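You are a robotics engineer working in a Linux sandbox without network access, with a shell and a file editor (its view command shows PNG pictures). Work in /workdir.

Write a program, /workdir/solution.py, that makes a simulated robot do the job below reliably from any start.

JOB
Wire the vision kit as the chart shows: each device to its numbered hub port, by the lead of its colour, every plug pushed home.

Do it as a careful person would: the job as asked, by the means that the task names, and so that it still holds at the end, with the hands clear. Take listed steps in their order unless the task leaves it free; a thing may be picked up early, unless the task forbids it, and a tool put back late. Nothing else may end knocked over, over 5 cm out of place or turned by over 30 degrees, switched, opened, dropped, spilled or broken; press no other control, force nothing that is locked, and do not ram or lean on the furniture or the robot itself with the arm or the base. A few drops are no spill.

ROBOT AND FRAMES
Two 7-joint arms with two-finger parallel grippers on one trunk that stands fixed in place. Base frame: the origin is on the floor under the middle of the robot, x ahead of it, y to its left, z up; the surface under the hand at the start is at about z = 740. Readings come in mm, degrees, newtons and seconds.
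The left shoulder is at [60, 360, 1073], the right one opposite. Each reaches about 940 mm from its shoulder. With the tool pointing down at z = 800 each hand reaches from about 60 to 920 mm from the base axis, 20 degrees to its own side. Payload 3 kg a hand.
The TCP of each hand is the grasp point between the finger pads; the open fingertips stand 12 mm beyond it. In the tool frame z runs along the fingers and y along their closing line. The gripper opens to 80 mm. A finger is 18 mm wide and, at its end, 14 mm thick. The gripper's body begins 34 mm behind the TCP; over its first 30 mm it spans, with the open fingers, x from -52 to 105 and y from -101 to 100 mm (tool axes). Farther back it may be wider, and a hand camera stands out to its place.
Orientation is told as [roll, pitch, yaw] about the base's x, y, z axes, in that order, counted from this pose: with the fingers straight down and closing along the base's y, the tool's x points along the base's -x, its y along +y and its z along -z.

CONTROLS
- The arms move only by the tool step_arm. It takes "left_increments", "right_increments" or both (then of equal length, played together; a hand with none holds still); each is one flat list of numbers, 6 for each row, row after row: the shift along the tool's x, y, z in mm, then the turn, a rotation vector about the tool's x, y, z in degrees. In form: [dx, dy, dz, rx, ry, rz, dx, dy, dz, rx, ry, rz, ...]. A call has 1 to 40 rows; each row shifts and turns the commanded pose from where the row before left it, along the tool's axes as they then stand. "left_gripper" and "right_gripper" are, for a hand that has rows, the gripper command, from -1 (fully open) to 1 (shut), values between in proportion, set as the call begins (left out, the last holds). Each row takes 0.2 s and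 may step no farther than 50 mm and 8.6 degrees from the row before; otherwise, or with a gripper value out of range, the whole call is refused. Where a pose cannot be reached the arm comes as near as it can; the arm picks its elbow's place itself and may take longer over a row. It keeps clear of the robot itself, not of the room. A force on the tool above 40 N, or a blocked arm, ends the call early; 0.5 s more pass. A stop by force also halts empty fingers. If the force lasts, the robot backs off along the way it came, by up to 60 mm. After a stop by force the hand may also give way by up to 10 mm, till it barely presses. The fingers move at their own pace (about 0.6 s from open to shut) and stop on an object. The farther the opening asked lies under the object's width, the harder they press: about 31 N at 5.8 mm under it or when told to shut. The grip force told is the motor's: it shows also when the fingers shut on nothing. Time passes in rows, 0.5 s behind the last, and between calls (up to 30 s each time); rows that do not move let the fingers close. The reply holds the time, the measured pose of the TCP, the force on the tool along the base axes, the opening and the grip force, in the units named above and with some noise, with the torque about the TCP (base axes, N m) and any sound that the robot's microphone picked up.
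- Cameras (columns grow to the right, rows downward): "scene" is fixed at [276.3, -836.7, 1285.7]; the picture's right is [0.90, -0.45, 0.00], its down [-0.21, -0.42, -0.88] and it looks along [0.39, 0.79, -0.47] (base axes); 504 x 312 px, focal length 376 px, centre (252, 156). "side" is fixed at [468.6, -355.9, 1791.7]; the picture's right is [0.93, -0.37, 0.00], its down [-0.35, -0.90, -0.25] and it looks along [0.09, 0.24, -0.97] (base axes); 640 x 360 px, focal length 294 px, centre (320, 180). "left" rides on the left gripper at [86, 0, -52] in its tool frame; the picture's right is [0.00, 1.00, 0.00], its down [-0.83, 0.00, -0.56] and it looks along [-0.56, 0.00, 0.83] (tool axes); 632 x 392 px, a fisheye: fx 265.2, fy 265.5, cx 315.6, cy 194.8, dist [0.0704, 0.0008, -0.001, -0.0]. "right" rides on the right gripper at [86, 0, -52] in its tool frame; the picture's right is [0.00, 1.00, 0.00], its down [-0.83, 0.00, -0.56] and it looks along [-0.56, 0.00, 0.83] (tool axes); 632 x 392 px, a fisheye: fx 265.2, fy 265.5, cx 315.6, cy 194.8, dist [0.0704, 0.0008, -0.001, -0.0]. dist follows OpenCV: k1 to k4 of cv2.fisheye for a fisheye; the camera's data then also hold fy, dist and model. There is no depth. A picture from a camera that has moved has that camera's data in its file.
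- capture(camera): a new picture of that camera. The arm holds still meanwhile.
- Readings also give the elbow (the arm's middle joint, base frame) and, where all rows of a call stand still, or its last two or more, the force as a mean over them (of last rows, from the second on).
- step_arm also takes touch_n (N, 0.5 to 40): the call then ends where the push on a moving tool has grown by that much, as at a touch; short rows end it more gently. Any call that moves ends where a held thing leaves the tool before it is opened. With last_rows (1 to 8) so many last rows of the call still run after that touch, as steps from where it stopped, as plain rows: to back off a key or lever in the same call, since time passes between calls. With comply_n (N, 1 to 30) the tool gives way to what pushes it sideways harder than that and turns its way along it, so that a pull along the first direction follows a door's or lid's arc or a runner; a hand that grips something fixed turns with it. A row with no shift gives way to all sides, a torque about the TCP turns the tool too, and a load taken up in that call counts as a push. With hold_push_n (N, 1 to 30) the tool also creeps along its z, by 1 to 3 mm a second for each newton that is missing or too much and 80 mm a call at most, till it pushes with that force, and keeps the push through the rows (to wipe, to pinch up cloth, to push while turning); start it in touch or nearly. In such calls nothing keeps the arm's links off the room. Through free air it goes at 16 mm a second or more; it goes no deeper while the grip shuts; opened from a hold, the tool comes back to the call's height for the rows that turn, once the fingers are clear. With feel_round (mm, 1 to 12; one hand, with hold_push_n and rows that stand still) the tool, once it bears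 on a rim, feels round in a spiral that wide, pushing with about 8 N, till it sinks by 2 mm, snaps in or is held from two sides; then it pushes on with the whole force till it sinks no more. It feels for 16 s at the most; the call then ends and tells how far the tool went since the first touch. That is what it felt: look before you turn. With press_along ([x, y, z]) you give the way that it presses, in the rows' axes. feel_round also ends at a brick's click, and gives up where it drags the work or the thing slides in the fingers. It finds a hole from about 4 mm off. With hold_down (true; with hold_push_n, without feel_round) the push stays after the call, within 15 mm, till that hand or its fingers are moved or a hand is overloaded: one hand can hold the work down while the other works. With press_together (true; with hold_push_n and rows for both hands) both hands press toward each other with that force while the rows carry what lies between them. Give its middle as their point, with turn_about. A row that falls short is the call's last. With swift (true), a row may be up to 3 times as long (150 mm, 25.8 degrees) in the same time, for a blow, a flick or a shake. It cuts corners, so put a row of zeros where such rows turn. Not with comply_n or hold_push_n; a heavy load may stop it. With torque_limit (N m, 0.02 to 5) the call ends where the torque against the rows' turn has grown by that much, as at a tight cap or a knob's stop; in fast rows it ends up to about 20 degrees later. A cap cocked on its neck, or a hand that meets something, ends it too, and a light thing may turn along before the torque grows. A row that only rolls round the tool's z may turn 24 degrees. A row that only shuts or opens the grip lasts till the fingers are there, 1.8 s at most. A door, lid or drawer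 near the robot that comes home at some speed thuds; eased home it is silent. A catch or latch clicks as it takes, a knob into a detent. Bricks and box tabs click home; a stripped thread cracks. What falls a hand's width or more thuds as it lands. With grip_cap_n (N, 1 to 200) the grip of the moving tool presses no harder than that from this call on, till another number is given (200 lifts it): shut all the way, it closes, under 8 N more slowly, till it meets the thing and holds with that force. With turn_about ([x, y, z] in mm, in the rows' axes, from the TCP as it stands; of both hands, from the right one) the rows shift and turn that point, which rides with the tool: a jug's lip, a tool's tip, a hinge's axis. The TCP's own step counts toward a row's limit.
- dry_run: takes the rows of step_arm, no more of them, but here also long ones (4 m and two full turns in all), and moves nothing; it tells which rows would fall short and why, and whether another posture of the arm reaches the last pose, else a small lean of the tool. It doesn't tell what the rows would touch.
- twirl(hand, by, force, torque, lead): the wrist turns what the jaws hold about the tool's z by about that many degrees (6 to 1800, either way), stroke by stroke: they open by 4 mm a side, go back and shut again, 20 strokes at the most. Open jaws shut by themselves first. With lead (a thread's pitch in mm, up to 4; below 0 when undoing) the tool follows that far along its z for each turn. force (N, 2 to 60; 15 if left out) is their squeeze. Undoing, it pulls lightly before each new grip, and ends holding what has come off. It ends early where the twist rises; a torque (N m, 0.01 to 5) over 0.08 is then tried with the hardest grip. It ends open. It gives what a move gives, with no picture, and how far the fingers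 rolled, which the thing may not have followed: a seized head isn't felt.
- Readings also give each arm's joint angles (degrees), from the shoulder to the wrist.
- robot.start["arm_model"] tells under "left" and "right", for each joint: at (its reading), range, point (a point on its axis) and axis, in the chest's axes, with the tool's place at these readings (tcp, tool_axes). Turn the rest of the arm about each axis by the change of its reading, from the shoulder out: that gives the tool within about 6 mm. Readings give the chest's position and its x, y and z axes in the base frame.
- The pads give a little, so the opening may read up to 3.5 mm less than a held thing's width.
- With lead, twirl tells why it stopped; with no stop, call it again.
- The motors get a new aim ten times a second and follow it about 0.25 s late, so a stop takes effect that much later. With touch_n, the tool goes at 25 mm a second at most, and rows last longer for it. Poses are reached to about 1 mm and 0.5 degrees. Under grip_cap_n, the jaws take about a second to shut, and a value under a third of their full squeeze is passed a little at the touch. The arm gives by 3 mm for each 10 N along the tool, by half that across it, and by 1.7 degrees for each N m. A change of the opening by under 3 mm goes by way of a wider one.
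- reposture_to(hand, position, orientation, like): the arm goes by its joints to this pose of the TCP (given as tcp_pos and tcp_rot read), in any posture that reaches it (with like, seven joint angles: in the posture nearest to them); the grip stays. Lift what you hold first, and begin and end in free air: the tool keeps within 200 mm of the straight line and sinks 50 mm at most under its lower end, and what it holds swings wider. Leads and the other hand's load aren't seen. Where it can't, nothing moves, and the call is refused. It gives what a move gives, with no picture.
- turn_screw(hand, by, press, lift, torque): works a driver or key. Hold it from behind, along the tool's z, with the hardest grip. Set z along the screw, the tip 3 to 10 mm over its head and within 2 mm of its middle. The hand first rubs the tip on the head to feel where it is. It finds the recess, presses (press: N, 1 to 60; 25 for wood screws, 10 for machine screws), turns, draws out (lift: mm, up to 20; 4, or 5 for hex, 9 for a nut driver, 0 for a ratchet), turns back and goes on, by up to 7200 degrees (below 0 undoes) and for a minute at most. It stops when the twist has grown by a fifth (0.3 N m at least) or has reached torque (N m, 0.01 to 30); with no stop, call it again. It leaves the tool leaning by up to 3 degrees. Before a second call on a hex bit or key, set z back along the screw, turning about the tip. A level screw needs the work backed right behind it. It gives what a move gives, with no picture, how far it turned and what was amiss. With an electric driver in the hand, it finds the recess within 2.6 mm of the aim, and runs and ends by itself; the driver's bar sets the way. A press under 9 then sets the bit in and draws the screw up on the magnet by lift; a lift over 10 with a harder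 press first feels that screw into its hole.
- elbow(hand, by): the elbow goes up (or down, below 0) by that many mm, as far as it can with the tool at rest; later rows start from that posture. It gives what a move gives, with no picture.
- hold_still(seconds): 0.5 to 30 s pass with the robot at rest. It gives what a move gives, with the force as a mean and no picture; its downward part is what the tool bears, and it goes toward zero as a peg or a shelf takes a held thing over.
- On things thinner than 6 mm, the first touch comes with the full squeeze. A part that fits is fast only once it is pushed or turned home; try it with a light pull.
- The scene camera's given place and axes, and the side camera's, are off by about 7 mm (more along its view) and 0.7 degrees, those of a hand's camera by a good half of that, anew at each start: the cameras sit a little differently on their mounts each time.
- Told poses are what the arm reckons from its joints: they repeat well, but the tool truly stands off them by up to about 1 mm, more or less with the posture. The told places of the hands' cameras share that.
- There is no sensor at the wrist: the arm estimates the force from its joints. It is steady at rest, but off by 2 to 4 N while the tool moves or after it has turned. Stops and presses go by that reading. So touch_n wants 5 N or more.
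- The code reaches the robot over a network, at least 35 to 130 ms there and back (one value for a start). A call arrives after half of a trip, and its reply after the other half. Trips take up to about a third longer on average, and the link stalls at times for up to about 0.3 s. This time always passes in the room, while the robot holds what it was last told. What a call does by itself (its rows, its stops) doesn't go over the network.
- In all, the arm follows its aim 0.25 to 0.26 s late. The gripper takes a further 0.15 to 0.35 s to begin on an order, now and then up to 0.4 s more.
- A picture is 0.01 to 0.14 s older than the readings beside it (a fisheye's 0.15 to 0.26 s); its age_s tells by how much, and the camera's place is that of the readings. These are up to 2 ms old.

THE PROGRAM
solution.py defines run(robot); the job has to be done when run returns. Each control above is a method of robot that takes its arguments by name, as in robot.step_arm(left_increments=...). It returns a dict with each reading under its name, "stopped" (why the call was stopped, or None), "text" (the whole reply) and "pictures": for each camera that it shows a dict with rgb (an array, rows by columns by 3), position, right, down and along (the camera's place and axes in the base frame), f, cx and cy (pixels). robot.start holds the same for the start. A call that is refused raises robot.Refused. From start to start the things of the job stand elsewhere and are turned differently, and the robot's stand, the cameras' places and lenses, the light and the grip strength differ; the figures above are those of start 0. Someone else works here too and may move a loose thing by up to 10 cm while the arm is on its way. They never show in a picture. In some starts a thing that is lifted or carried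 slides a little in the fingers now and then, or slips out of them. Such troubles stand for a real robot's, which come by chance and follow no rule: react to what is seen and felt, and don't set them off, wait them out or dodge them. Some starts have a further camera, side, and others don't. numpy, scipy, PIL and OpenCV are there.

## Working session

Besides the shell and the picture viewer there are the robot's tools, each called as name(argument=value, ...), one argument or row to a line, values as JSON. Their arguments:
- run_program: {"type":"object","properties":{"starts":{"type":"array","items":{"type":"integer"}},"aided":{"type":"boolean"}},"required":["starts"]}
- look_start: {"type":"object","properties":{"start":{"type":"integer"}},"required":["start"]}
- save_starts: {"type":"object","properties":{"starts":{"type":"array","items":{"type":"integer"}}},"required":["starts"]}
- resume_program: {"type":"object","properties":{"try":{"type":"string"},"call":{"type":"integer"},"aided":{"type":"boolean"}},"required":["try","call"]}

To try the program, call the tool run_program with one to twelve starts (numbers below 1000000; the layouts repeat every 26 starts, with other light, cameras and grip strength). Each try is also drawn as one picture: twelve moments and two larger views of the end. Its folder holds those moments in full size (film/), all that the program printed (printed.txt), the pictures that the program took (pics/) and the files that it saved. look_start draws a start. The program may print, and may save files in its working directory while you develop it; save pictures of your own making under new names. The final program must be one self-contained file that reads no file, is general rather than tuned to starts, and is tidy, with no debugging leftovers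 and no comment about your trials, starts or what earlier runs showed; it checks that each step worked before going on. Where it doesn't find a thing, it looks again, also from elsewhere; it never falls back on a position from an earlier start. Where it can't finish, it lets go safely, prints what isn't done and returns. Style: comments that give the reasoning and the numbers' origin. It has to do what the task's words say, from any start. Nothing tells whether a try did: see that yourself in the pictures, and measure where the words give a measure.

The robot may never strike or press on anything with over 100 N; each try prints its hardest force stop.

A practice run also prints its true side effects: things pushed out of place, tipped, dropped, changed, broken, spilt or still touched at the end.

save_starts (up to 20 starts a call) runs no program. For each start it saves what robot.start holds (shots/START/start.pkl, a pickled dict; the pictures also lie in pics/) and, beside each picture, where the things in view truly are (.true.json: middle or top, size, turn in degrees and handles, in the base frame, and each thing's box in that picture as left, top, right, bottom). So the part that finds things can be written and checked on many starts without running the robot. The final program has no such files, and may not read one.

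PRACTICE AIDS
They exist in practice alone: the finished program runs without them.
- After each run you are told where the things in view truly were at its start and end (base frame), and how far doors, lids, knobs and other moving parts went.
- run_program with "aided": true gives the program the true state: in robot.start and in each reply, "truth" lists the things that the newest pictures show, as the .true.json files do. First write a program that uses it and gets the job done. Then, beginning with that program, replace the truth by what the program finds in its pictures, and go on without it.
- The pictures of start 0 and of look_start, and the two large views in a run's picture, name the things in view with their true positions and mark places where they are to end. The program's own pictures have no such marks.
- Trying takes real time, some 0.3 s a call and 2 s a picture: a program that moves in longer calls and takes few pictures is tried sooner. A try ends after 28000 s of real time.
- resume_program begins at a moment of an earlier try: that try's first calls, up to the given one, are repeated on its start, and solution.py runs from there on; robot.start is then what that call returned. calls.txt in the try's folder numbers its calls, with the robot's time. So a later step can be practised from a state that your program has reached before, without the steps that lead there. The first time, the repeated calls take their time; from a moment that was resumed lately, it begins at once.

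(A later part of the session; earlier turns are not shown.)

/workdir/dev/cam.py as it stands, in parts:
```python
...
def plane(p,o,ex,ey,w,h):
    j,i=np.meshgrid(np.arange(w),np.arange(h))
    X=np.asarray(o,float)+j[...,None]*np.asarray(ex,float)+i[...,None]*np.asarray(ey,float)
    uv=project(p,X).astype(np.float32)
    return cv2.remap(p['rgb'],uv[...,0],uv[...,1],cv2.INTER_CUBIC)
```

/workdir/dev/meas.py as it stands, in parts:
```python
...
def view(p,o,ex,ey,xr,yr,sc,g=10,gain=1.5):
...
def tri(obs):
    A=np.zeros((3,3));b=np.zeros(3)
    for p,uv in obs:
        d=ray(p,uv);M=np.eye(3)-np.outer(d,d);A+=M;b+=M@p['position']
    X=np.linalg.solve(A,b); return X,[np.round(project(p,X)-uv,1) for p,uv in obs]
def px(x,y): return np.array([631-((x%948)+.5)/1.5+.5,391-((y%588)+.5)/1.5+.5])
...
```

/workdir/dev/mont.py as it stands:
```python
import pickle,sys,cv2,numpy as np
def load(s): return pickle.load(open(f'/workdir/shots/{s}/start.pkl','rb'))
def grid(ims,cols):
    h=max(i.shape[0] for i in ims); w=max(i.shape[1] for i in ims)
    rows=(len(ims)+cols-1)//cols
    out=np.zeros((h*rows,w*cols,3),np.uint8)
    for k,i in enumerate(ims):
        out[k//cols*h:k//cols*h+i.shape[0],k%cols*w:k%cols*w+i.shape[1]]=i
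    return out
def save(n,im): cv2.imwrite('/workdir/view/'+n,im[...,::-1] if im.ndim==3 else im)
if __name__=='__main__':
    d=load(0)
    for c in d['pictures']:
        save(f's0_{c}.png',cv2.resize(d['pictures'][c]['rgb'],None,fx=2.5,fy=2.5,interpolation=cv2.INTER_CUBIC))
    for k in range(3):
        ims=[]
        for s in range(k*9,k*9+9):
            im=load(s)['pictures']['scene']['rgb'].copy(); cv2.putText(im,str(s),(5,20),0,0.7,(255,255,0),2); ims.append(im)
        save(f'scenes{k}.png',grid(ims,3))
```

View /workdir/view/a.png

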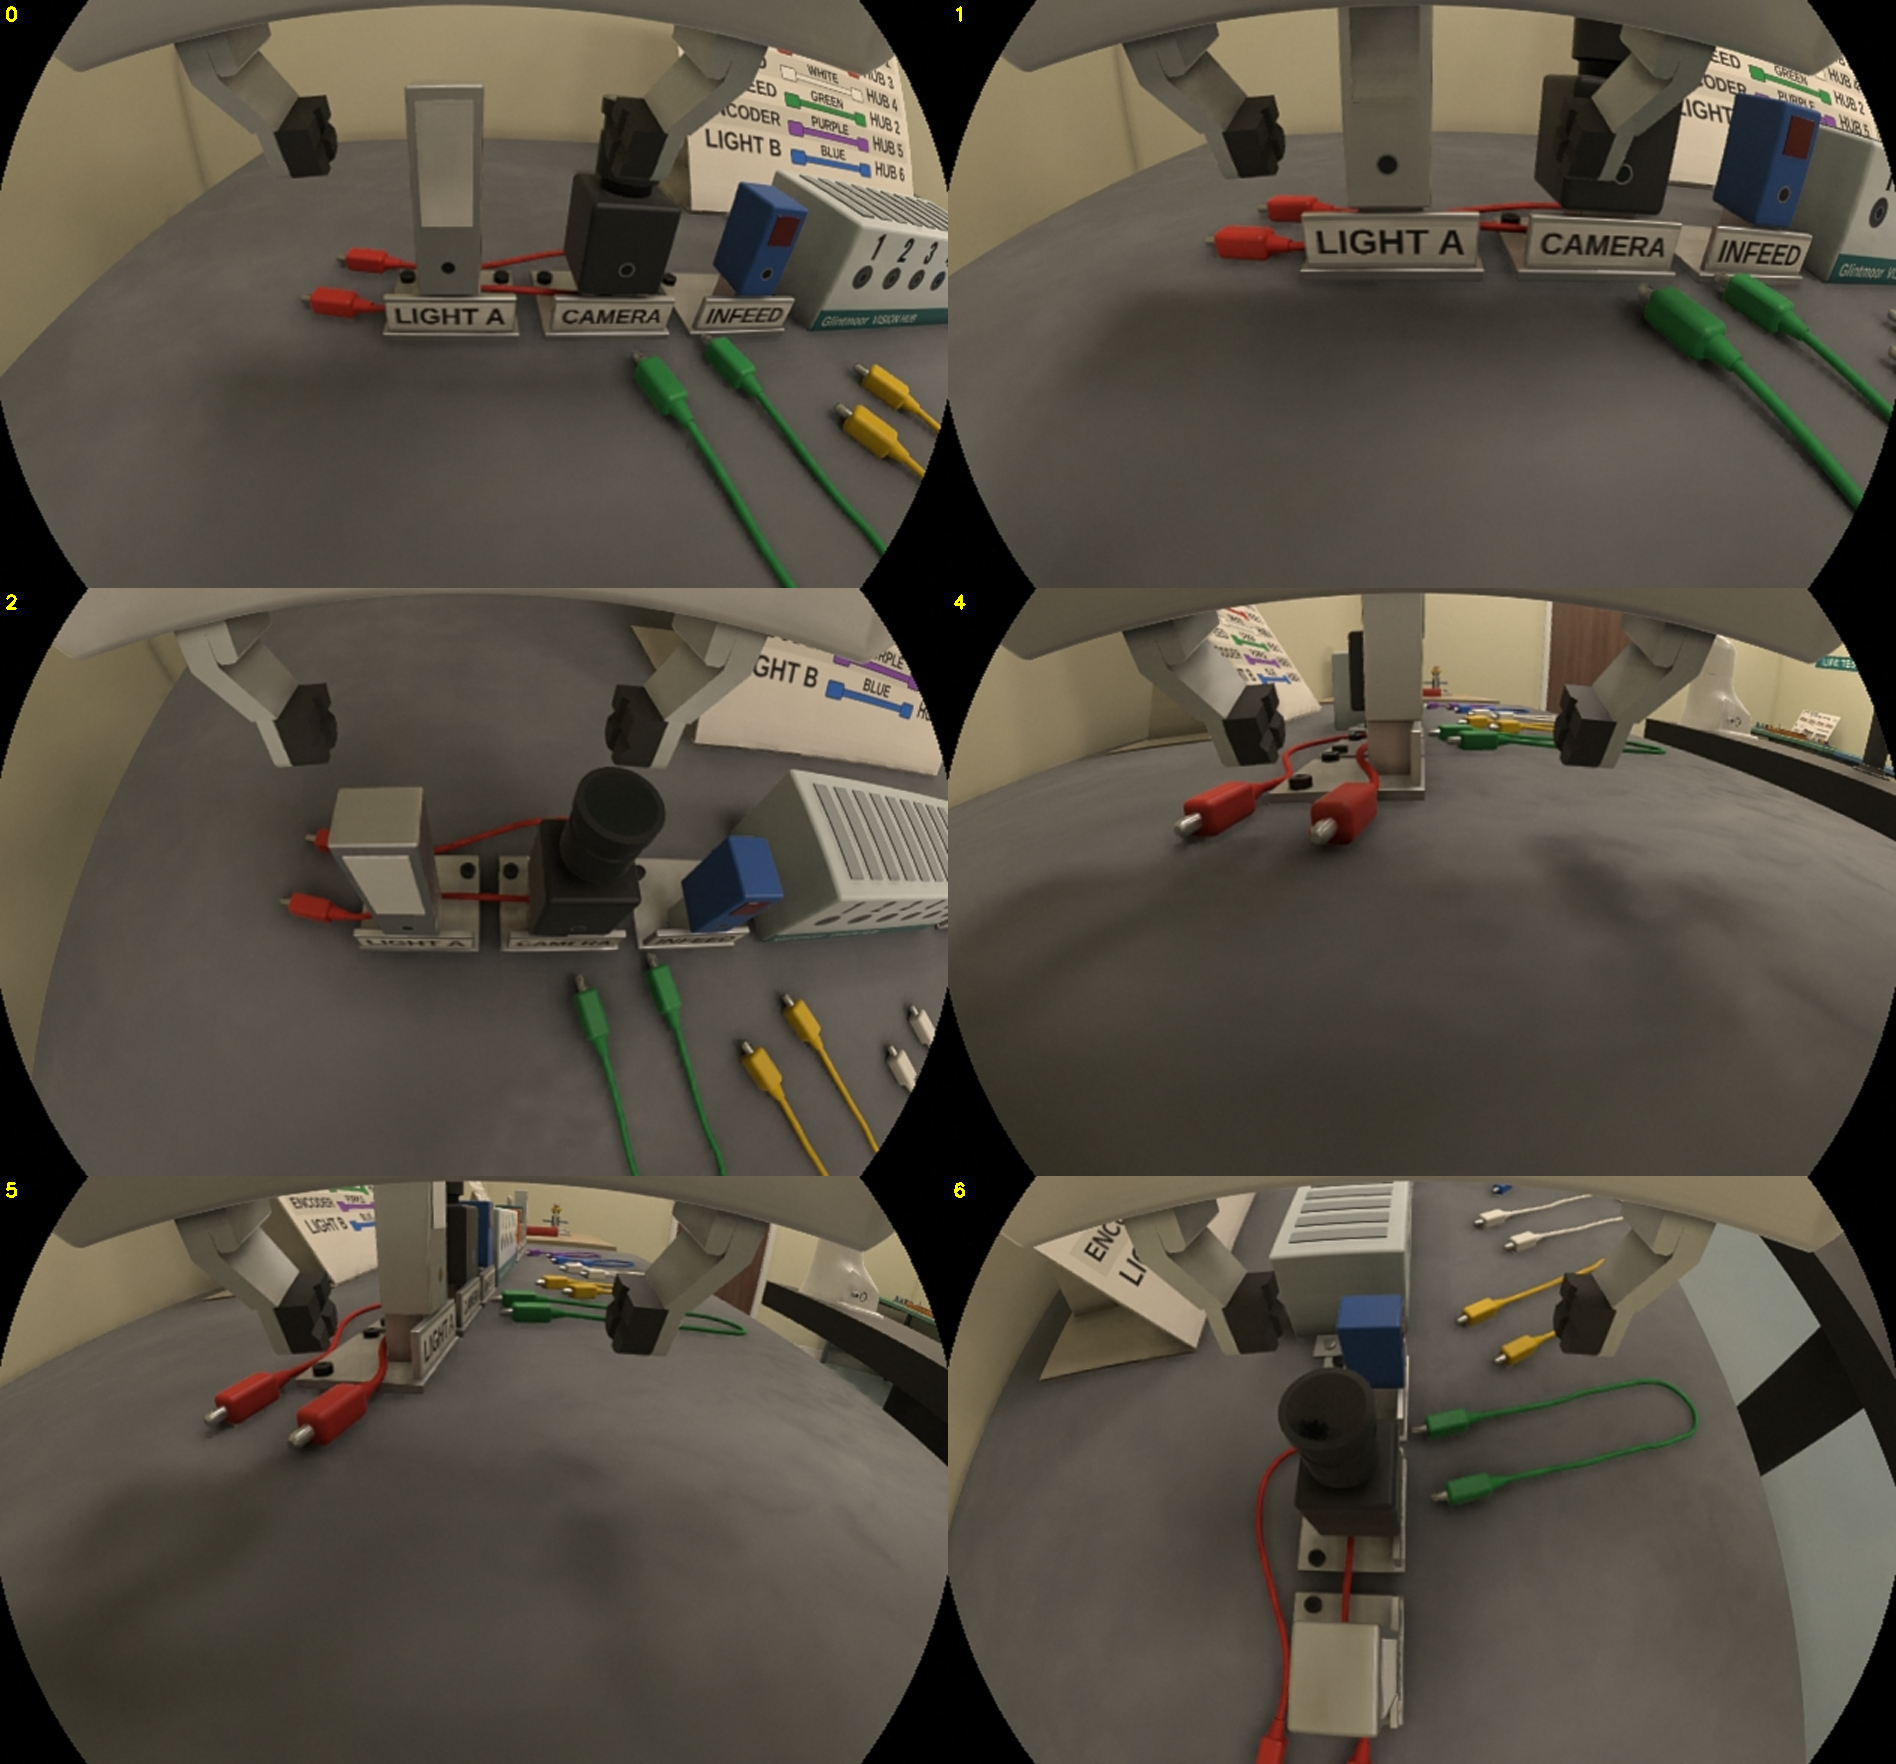

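```bash
cd /workdir; grep stopped runs/008_start3/printed.txt | cut -c1-420; grep -h "^left t" runs/008_start16/printed.txt | cut -c1-150| head -10; cd dev; cat > m2.py <<'E'
from meas import *
S=pickle.load(open('../runs/008_start3/shots.pkl','rb'))
y0=53
a=view(S[6],[0,0,743],[0,-1,0],[1,0,0],(-470,-100),(770,900),2.4,gain=1.5)
b=view(S[6],[0,0,820],[0,-1,0],[1,0,0],(-470,-100),(770,900),2.4,gain=1.5)
c=view(S[6],[0,0,863],[0,-1,0],[1,0,0],(-470,-100),(770,900),2.4,gain=1.5)
d=view(S[4],[0,y0+355,0],[-1,0,0],[0,0,1],(-900,-760),(735,815),4,gain=1.5)
S2=pickle.load(open('../runs/003_start0/shots.pkl','rb'))
e=view(S2[23],[0,0,820],[0,-1,0],[1,0,0],(100,470),(770,900),2.4,gain=1.2)
f=view(S[3],[0,0,741],[0,-1,0],[1,0,0],(-400,340),(770,1130),.87,g=50,gain=1.2)
save('a.png',grid([a,b,c,d,e,f],2))
print(tri([(S2[4],px(636,684)),(S2[5],px(1319,680)),(S2[2],px(1805,140))]))
print(tri([(S2[4],px(645,831)),(S2[5],px(1314,831)),(S2[2],px(1817,257))]))
E
python3 m2.py
```

```text
right t 30.0 real 1.6 go [ 728.6 -207.9  757. ] err [-0.9  1.2 18.7] [  0.15  -0.13 -13.3 ] F [-0.9, 0.6, 1.3] w 12.5 31.2 j [-10.0, 47.7, 22.1, 108.5, -4.9, 6.0, -34.5] stopped in row 2 (right hand): the force on the tool passed its limit at 40 N (the readings are from after the stop); the commanded pose is now the measured one []
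right t 31.0 real 1.6 go [ 728.6 -207.9  757. ] err [-3.7 -0.8 15.2] [ -0.58  -2.91 -10.16] F [-1.5, 0.8, 1.7] w 36.3 0.1 j [-10.9, 48.3, 22.4, 109.6, -6.8, 3.0, -37.4] stopped in row 3 (right hand): the force on the tool passed its limit at 40 N (the readings are from after the stop); the commanded pose is now the measured one []
right t 32.1 real 0.9 go [ 728.6 -207.9  817. ] err [-11.7  -3.6 -31.4] [ 1.55  1.31 -5.66] F [-1.1, 0.0, 2.0] w 36.3 0.1 j [-18.7, 47.8, 29.9, 109.9, -6.9, 10.7, -42.8] stopped in row 3 (right hand): the force on the tool passed its limit at 40 N (the readings are from after the stop); the commanded pose is now the measured one []
right t 42.9 real 1.5 go [ 728.1 -206.5  757. ] err [-3.5 -5.7  1.2] [-0.6  -2.61 -3.23] F [-0.1, 1.1, -0.2] w 36.3 0.1 j [-14.5, 51.3, 24.4, 108.3, -19.2, 3.2, -29.3] stopped in row 2 (right hand): the force on the tool passed its limit at 48 N (the readings are from after the stop); the commanded pose is now the measured one []
right t 44.0 real 2.4 go [ 728.1 -206.5  817. ] err [ -8.8   1.9 -18.1] [ 1.23  0.47 -1.44] F [-0.9, 0.1, 2.3] w 12.5 30.6 j [-20.8, 47.6, 31.9, 110.0, -17.6, 10.7, -32.0] stopped in row 3 (right hand): the force on the tool passed its limit at 40 N (the readings are from after the stop); the commanded pose is now the measured one []
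left t 2.2 real 1.4 go [740 380 860] err [0.1 0.2 0.3] [-0.09 -0.1   0.27] F [0.3, 0.4, 1.2] w 79.9 0.0 j [-3.5, 32.9, 1.7, 112.5, -0.6, 14.6, -1.3] N
left t 3.5 real 0.8 go [760 380 800] err [-0.4 -0.1 -0.1] [-0.09  0.1  -0.34] F [-1.7, -1.1, 1.8] w 79.9 0.1 j [-3.7, 43.0, 1.9, 108.2, -0.8, 3.9, -2.
left t 5.3 real 1.1 go [740 380 900] err [ 0.  -0.2  0.4] [0.1 0.  0.1] F [-1.2, 0.8, 0.8] w 79.9 0.0 j [-2.5, 33.9, 1.0, 95.9, -0.8, 50.2, -1.0] None
left t 6.6 real 1.0 go [810 360 900] err [-0.1 -0.2 -0.6] [ 0.1  -0.2   0.08] F [0.1, 1.2, -1.2] w 79.9 0.2 j [-0.5, 57.0, 1.1, 53.6, -1.0, 79.2, 0.5]
left t 9.8 real 1.5 go [780 440 900] err [0.1 0.9 0. ] [ 0.1   0.02 -0.3 ] F [-0.7, 1.0, -1.1] w 79.9 0.1 j [-23.0, 43.5, 19.1, 82.5, -3.7, 55.5, -87.
left t 11.2 real 0.7 go [790 470 830] err [-0.1 -0.7  0.1] [-0.    0.09  0.17] F [-2.5, 1.0, -1.8] w 79.9 0.0 j [-28.5, 56.8, 23.5, 71.6, -0.1, 59.0, 
left t 12.4 real 0.9 go [790 470 775] err [-0.1  0.1 -0.3] [0.1  0.09 0.05] F [-1.6, 1.4, -0.8] w 79.9 0.1 j [-30.6, 66.1, 26.0, 65.1, 3.2, 60.2, -109
left t 13.7 real 0.8 go [760 470 790] err [ 0.4 -0.2  0.5] [-0.16 -0.22  0.27] F [-0.8, 1.7, -2.1] w 79.9 0.0 j [-30.6, 53.5, 22.5, 85.2, 3.0, 45.6, -
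left t 15.6 real 1.2 go [760 470 950] err [0.  0.3 0.1] [-0.15  0.28 -0.2 ] F [-2.7, 2.1, -2.1] w 79.9 0.0 j [-20.3, 36.1, 14.4, 85.4, -9.6, 59.9, -83
left t 17.6 real 1.3 go [780 300 900] err [ 0.1  0.1 -0.8] [ 0.   -0.2  -0.03] F [-1.2, 2.0, -1.8] w 79.9 0.0 j [-2.8, 43.0, 12.7, 81.2, -21.8, 59.3, 
(array([ 823.7853718 , -354.4100431 ,  842.47599268]), [array([-0. ,  0.4]), array([-0. ,  0.3]), array([ 0.2, -0.5])])
(array([ 794.51227986, -354.42625594,  780.38887753]), [array([-0.5,  0.1]), array([0.3, 0.4]), array([ 0.3, -0.3])])
```

View /workdir/view/a.png

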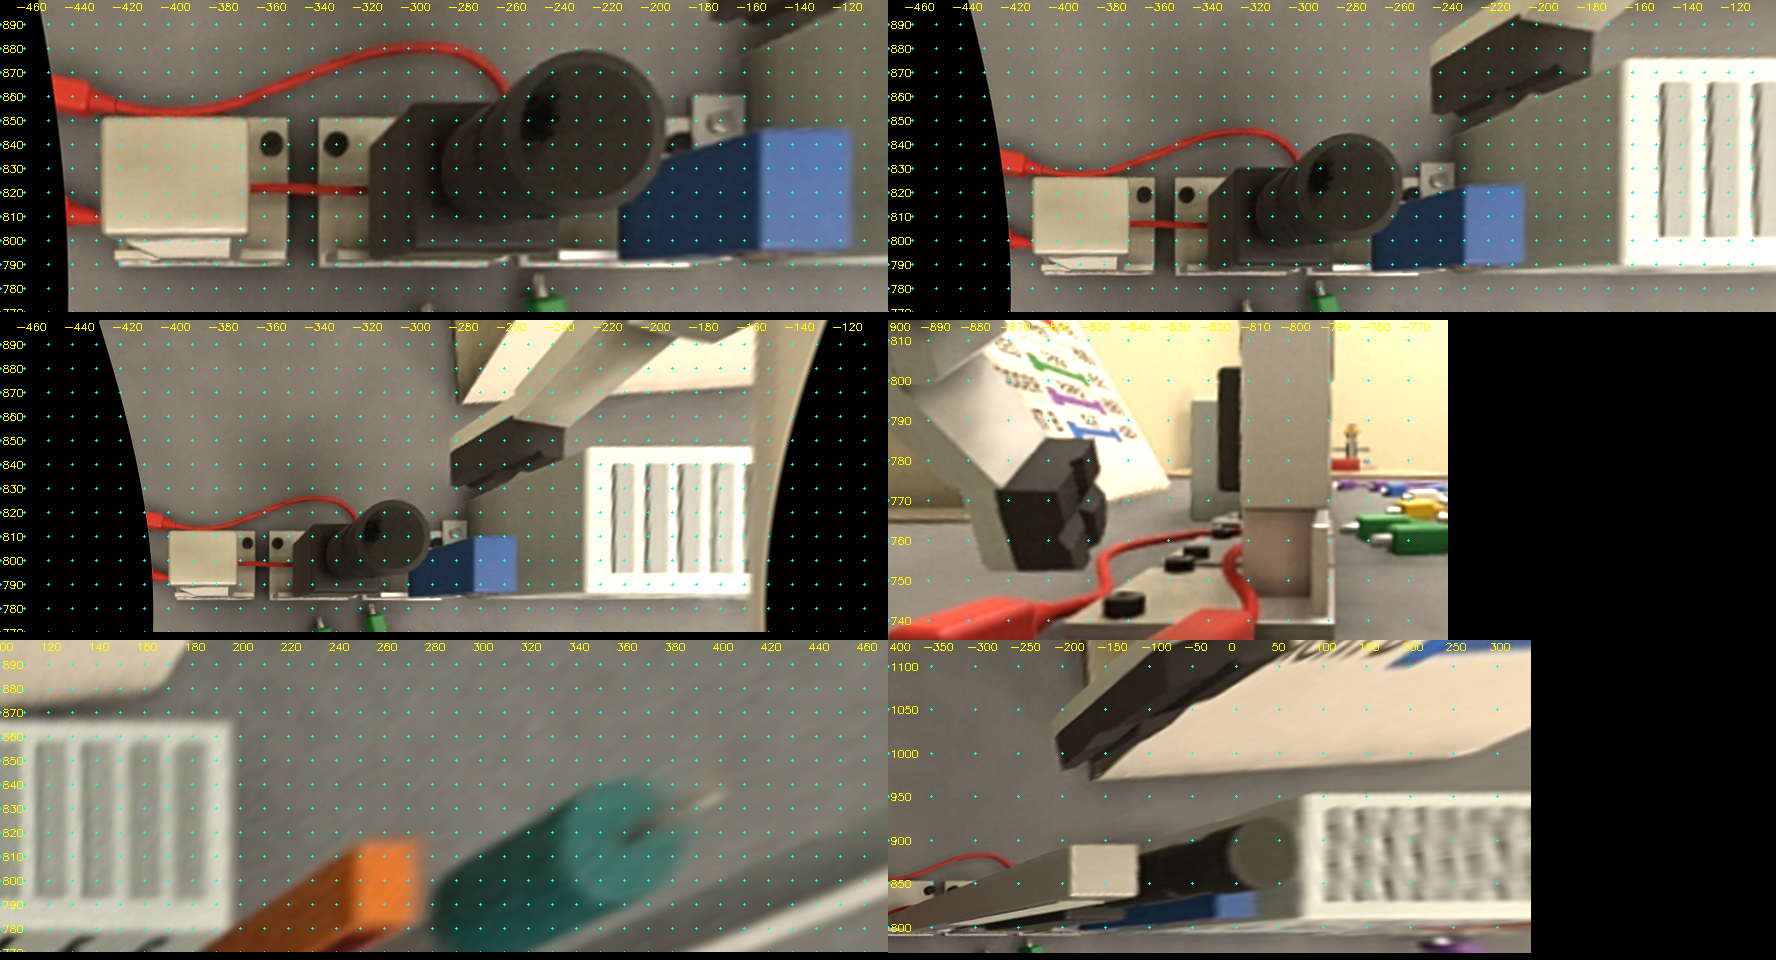

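```bash
cd /workdir/dev; cat > col.py <<'E'
from mont import *; from cam import *
import json,collections
D=collections.defaultdict(list); T=[]; crops=[]
for s in range(28):
    d=load(s)
    for c in('left','right'):
        p=d['pictures'][c]; im=p['rgb'].astype(np.float32)
        t=plane(p,[530,p['position'][1]-250,740],[4,0,0],[0,4,0],60,125).reshape(-1,3); t=t[t.sum(1)>0]; g=np.median(t,0)
        T.append([*g,(im-cv2.GaussianBlur(im,(0,0),1.5))[378:390,250:380].std()])
        hsv=cv2.cvtColor(cv2.GaussianBlur(im,(0,0),.7)/g.astype(np.float32),cv2.COLOR_RGB2HSV)
        for th in json.load(open(f'../shots/{s}/pics/000_{c}.true.json'))['things']:
            if 'plug' in th['name'] and abs(th['centre'][1]-p['position'][1])<200 and 'box' in th:
                b=th['box'];u,v=(b[0]+b[2])//2,(b[1]+b[3])//2
                D[th['name']].append(hsv[v,u])
        if s<8: crops.append(cv2.resize(np.clip(im[250:330,175:245]*1.6,0,255).astype(np.uint8),None,fx=3.3,fy=3.3,interpolation=cv2.INTER_CUBIC))
for k,v in D.items():
    v=np.array(v); v[:,0]=(v[:,0]+30)%360-30
    print(k,len(v),np.round(np.percentile(v,[3,50,97],axis=0).T,2).tolist())
print(np.round(np.percentile(T,[0,10,50,90,100],axis=0),1))
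save('a.png',grid(crops,8))
S=pickle.load(open('../runs/003_start0/shots.pkl','rb'))
from meas import px
im=S[1]['rgb'].astype(np.float32); g=np.median(im[20:120,100:200].reshape(-1,3),0); hsv=cv2.cvtColor(cv2.GaussianBlur(im,(0,0),1)/g,cv2.COLOR_RGB2HSV)
for n,(x,y) in dict(orange=(725,205),oside=(695,200),win=(731,180),teal=(810,175),strip=(550,278),hub=(450,250),infeed=(150,215),iside=(180,200),blue=(775,355),green=(120,515),white=(365,355),label=(745,262),wall=(800,100)).items():
    u,v=px(x,y).astype(int); print(n,np.round(hsv[v,u],2))
E
python3 col.py
```

```text
yellow plug 53 [[46.07, 46.92, 53.02], [0.71, 0.79, 0.83], [1.57, 2.11, 2.23]]
red plug 54 [[3.23, 4.18, 4.84], [0.72, 0.75, 0.78], [1.47, 1.66, 1.84]]
green plug 56 [[133.32, 135.63, 137.81], [0.46, 0.58, 0.62], [1.13, 1.31, 1.57]]
purple plug 56 [[273.84, 274.91, 276.66], [0.48, 0.51, 0.53], [1.35, 1.56, 1.71]]
white plug 25 [[30.99, 43.03, 51.3], [0.05, 0.08, 0.09], [2.03, 2.19, 2.28]]
[[ 69.   63.   56.    0.6]
 [ 76.5  72.5  65.    2.2]
 [ 89.   84.5  78.    8.7]
 [106.  100.   94.   16.7]
 [117.  111.  108.   34.4]]
orange [23.07  0.83  1.86]
oside [21.87  0.67  1.23]
win [1.79 0.76 0.73]
teal [179.82   0.56   0.79]
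strip [181.03   0.64   0.64]
hub [1.0473e+02 3.0000e-02 1.4100e+00]
infeed [217.86   0.66   1.25]
iside [219.75   0.58   1.08]
blue [218.29   0.77   1.45]
green [135.74   0.63   1.5 ]
white [46.19  0.12  2.09]
label [28.31  0.05  1.88]
wall [46.59  0.16  2.1 ]
```

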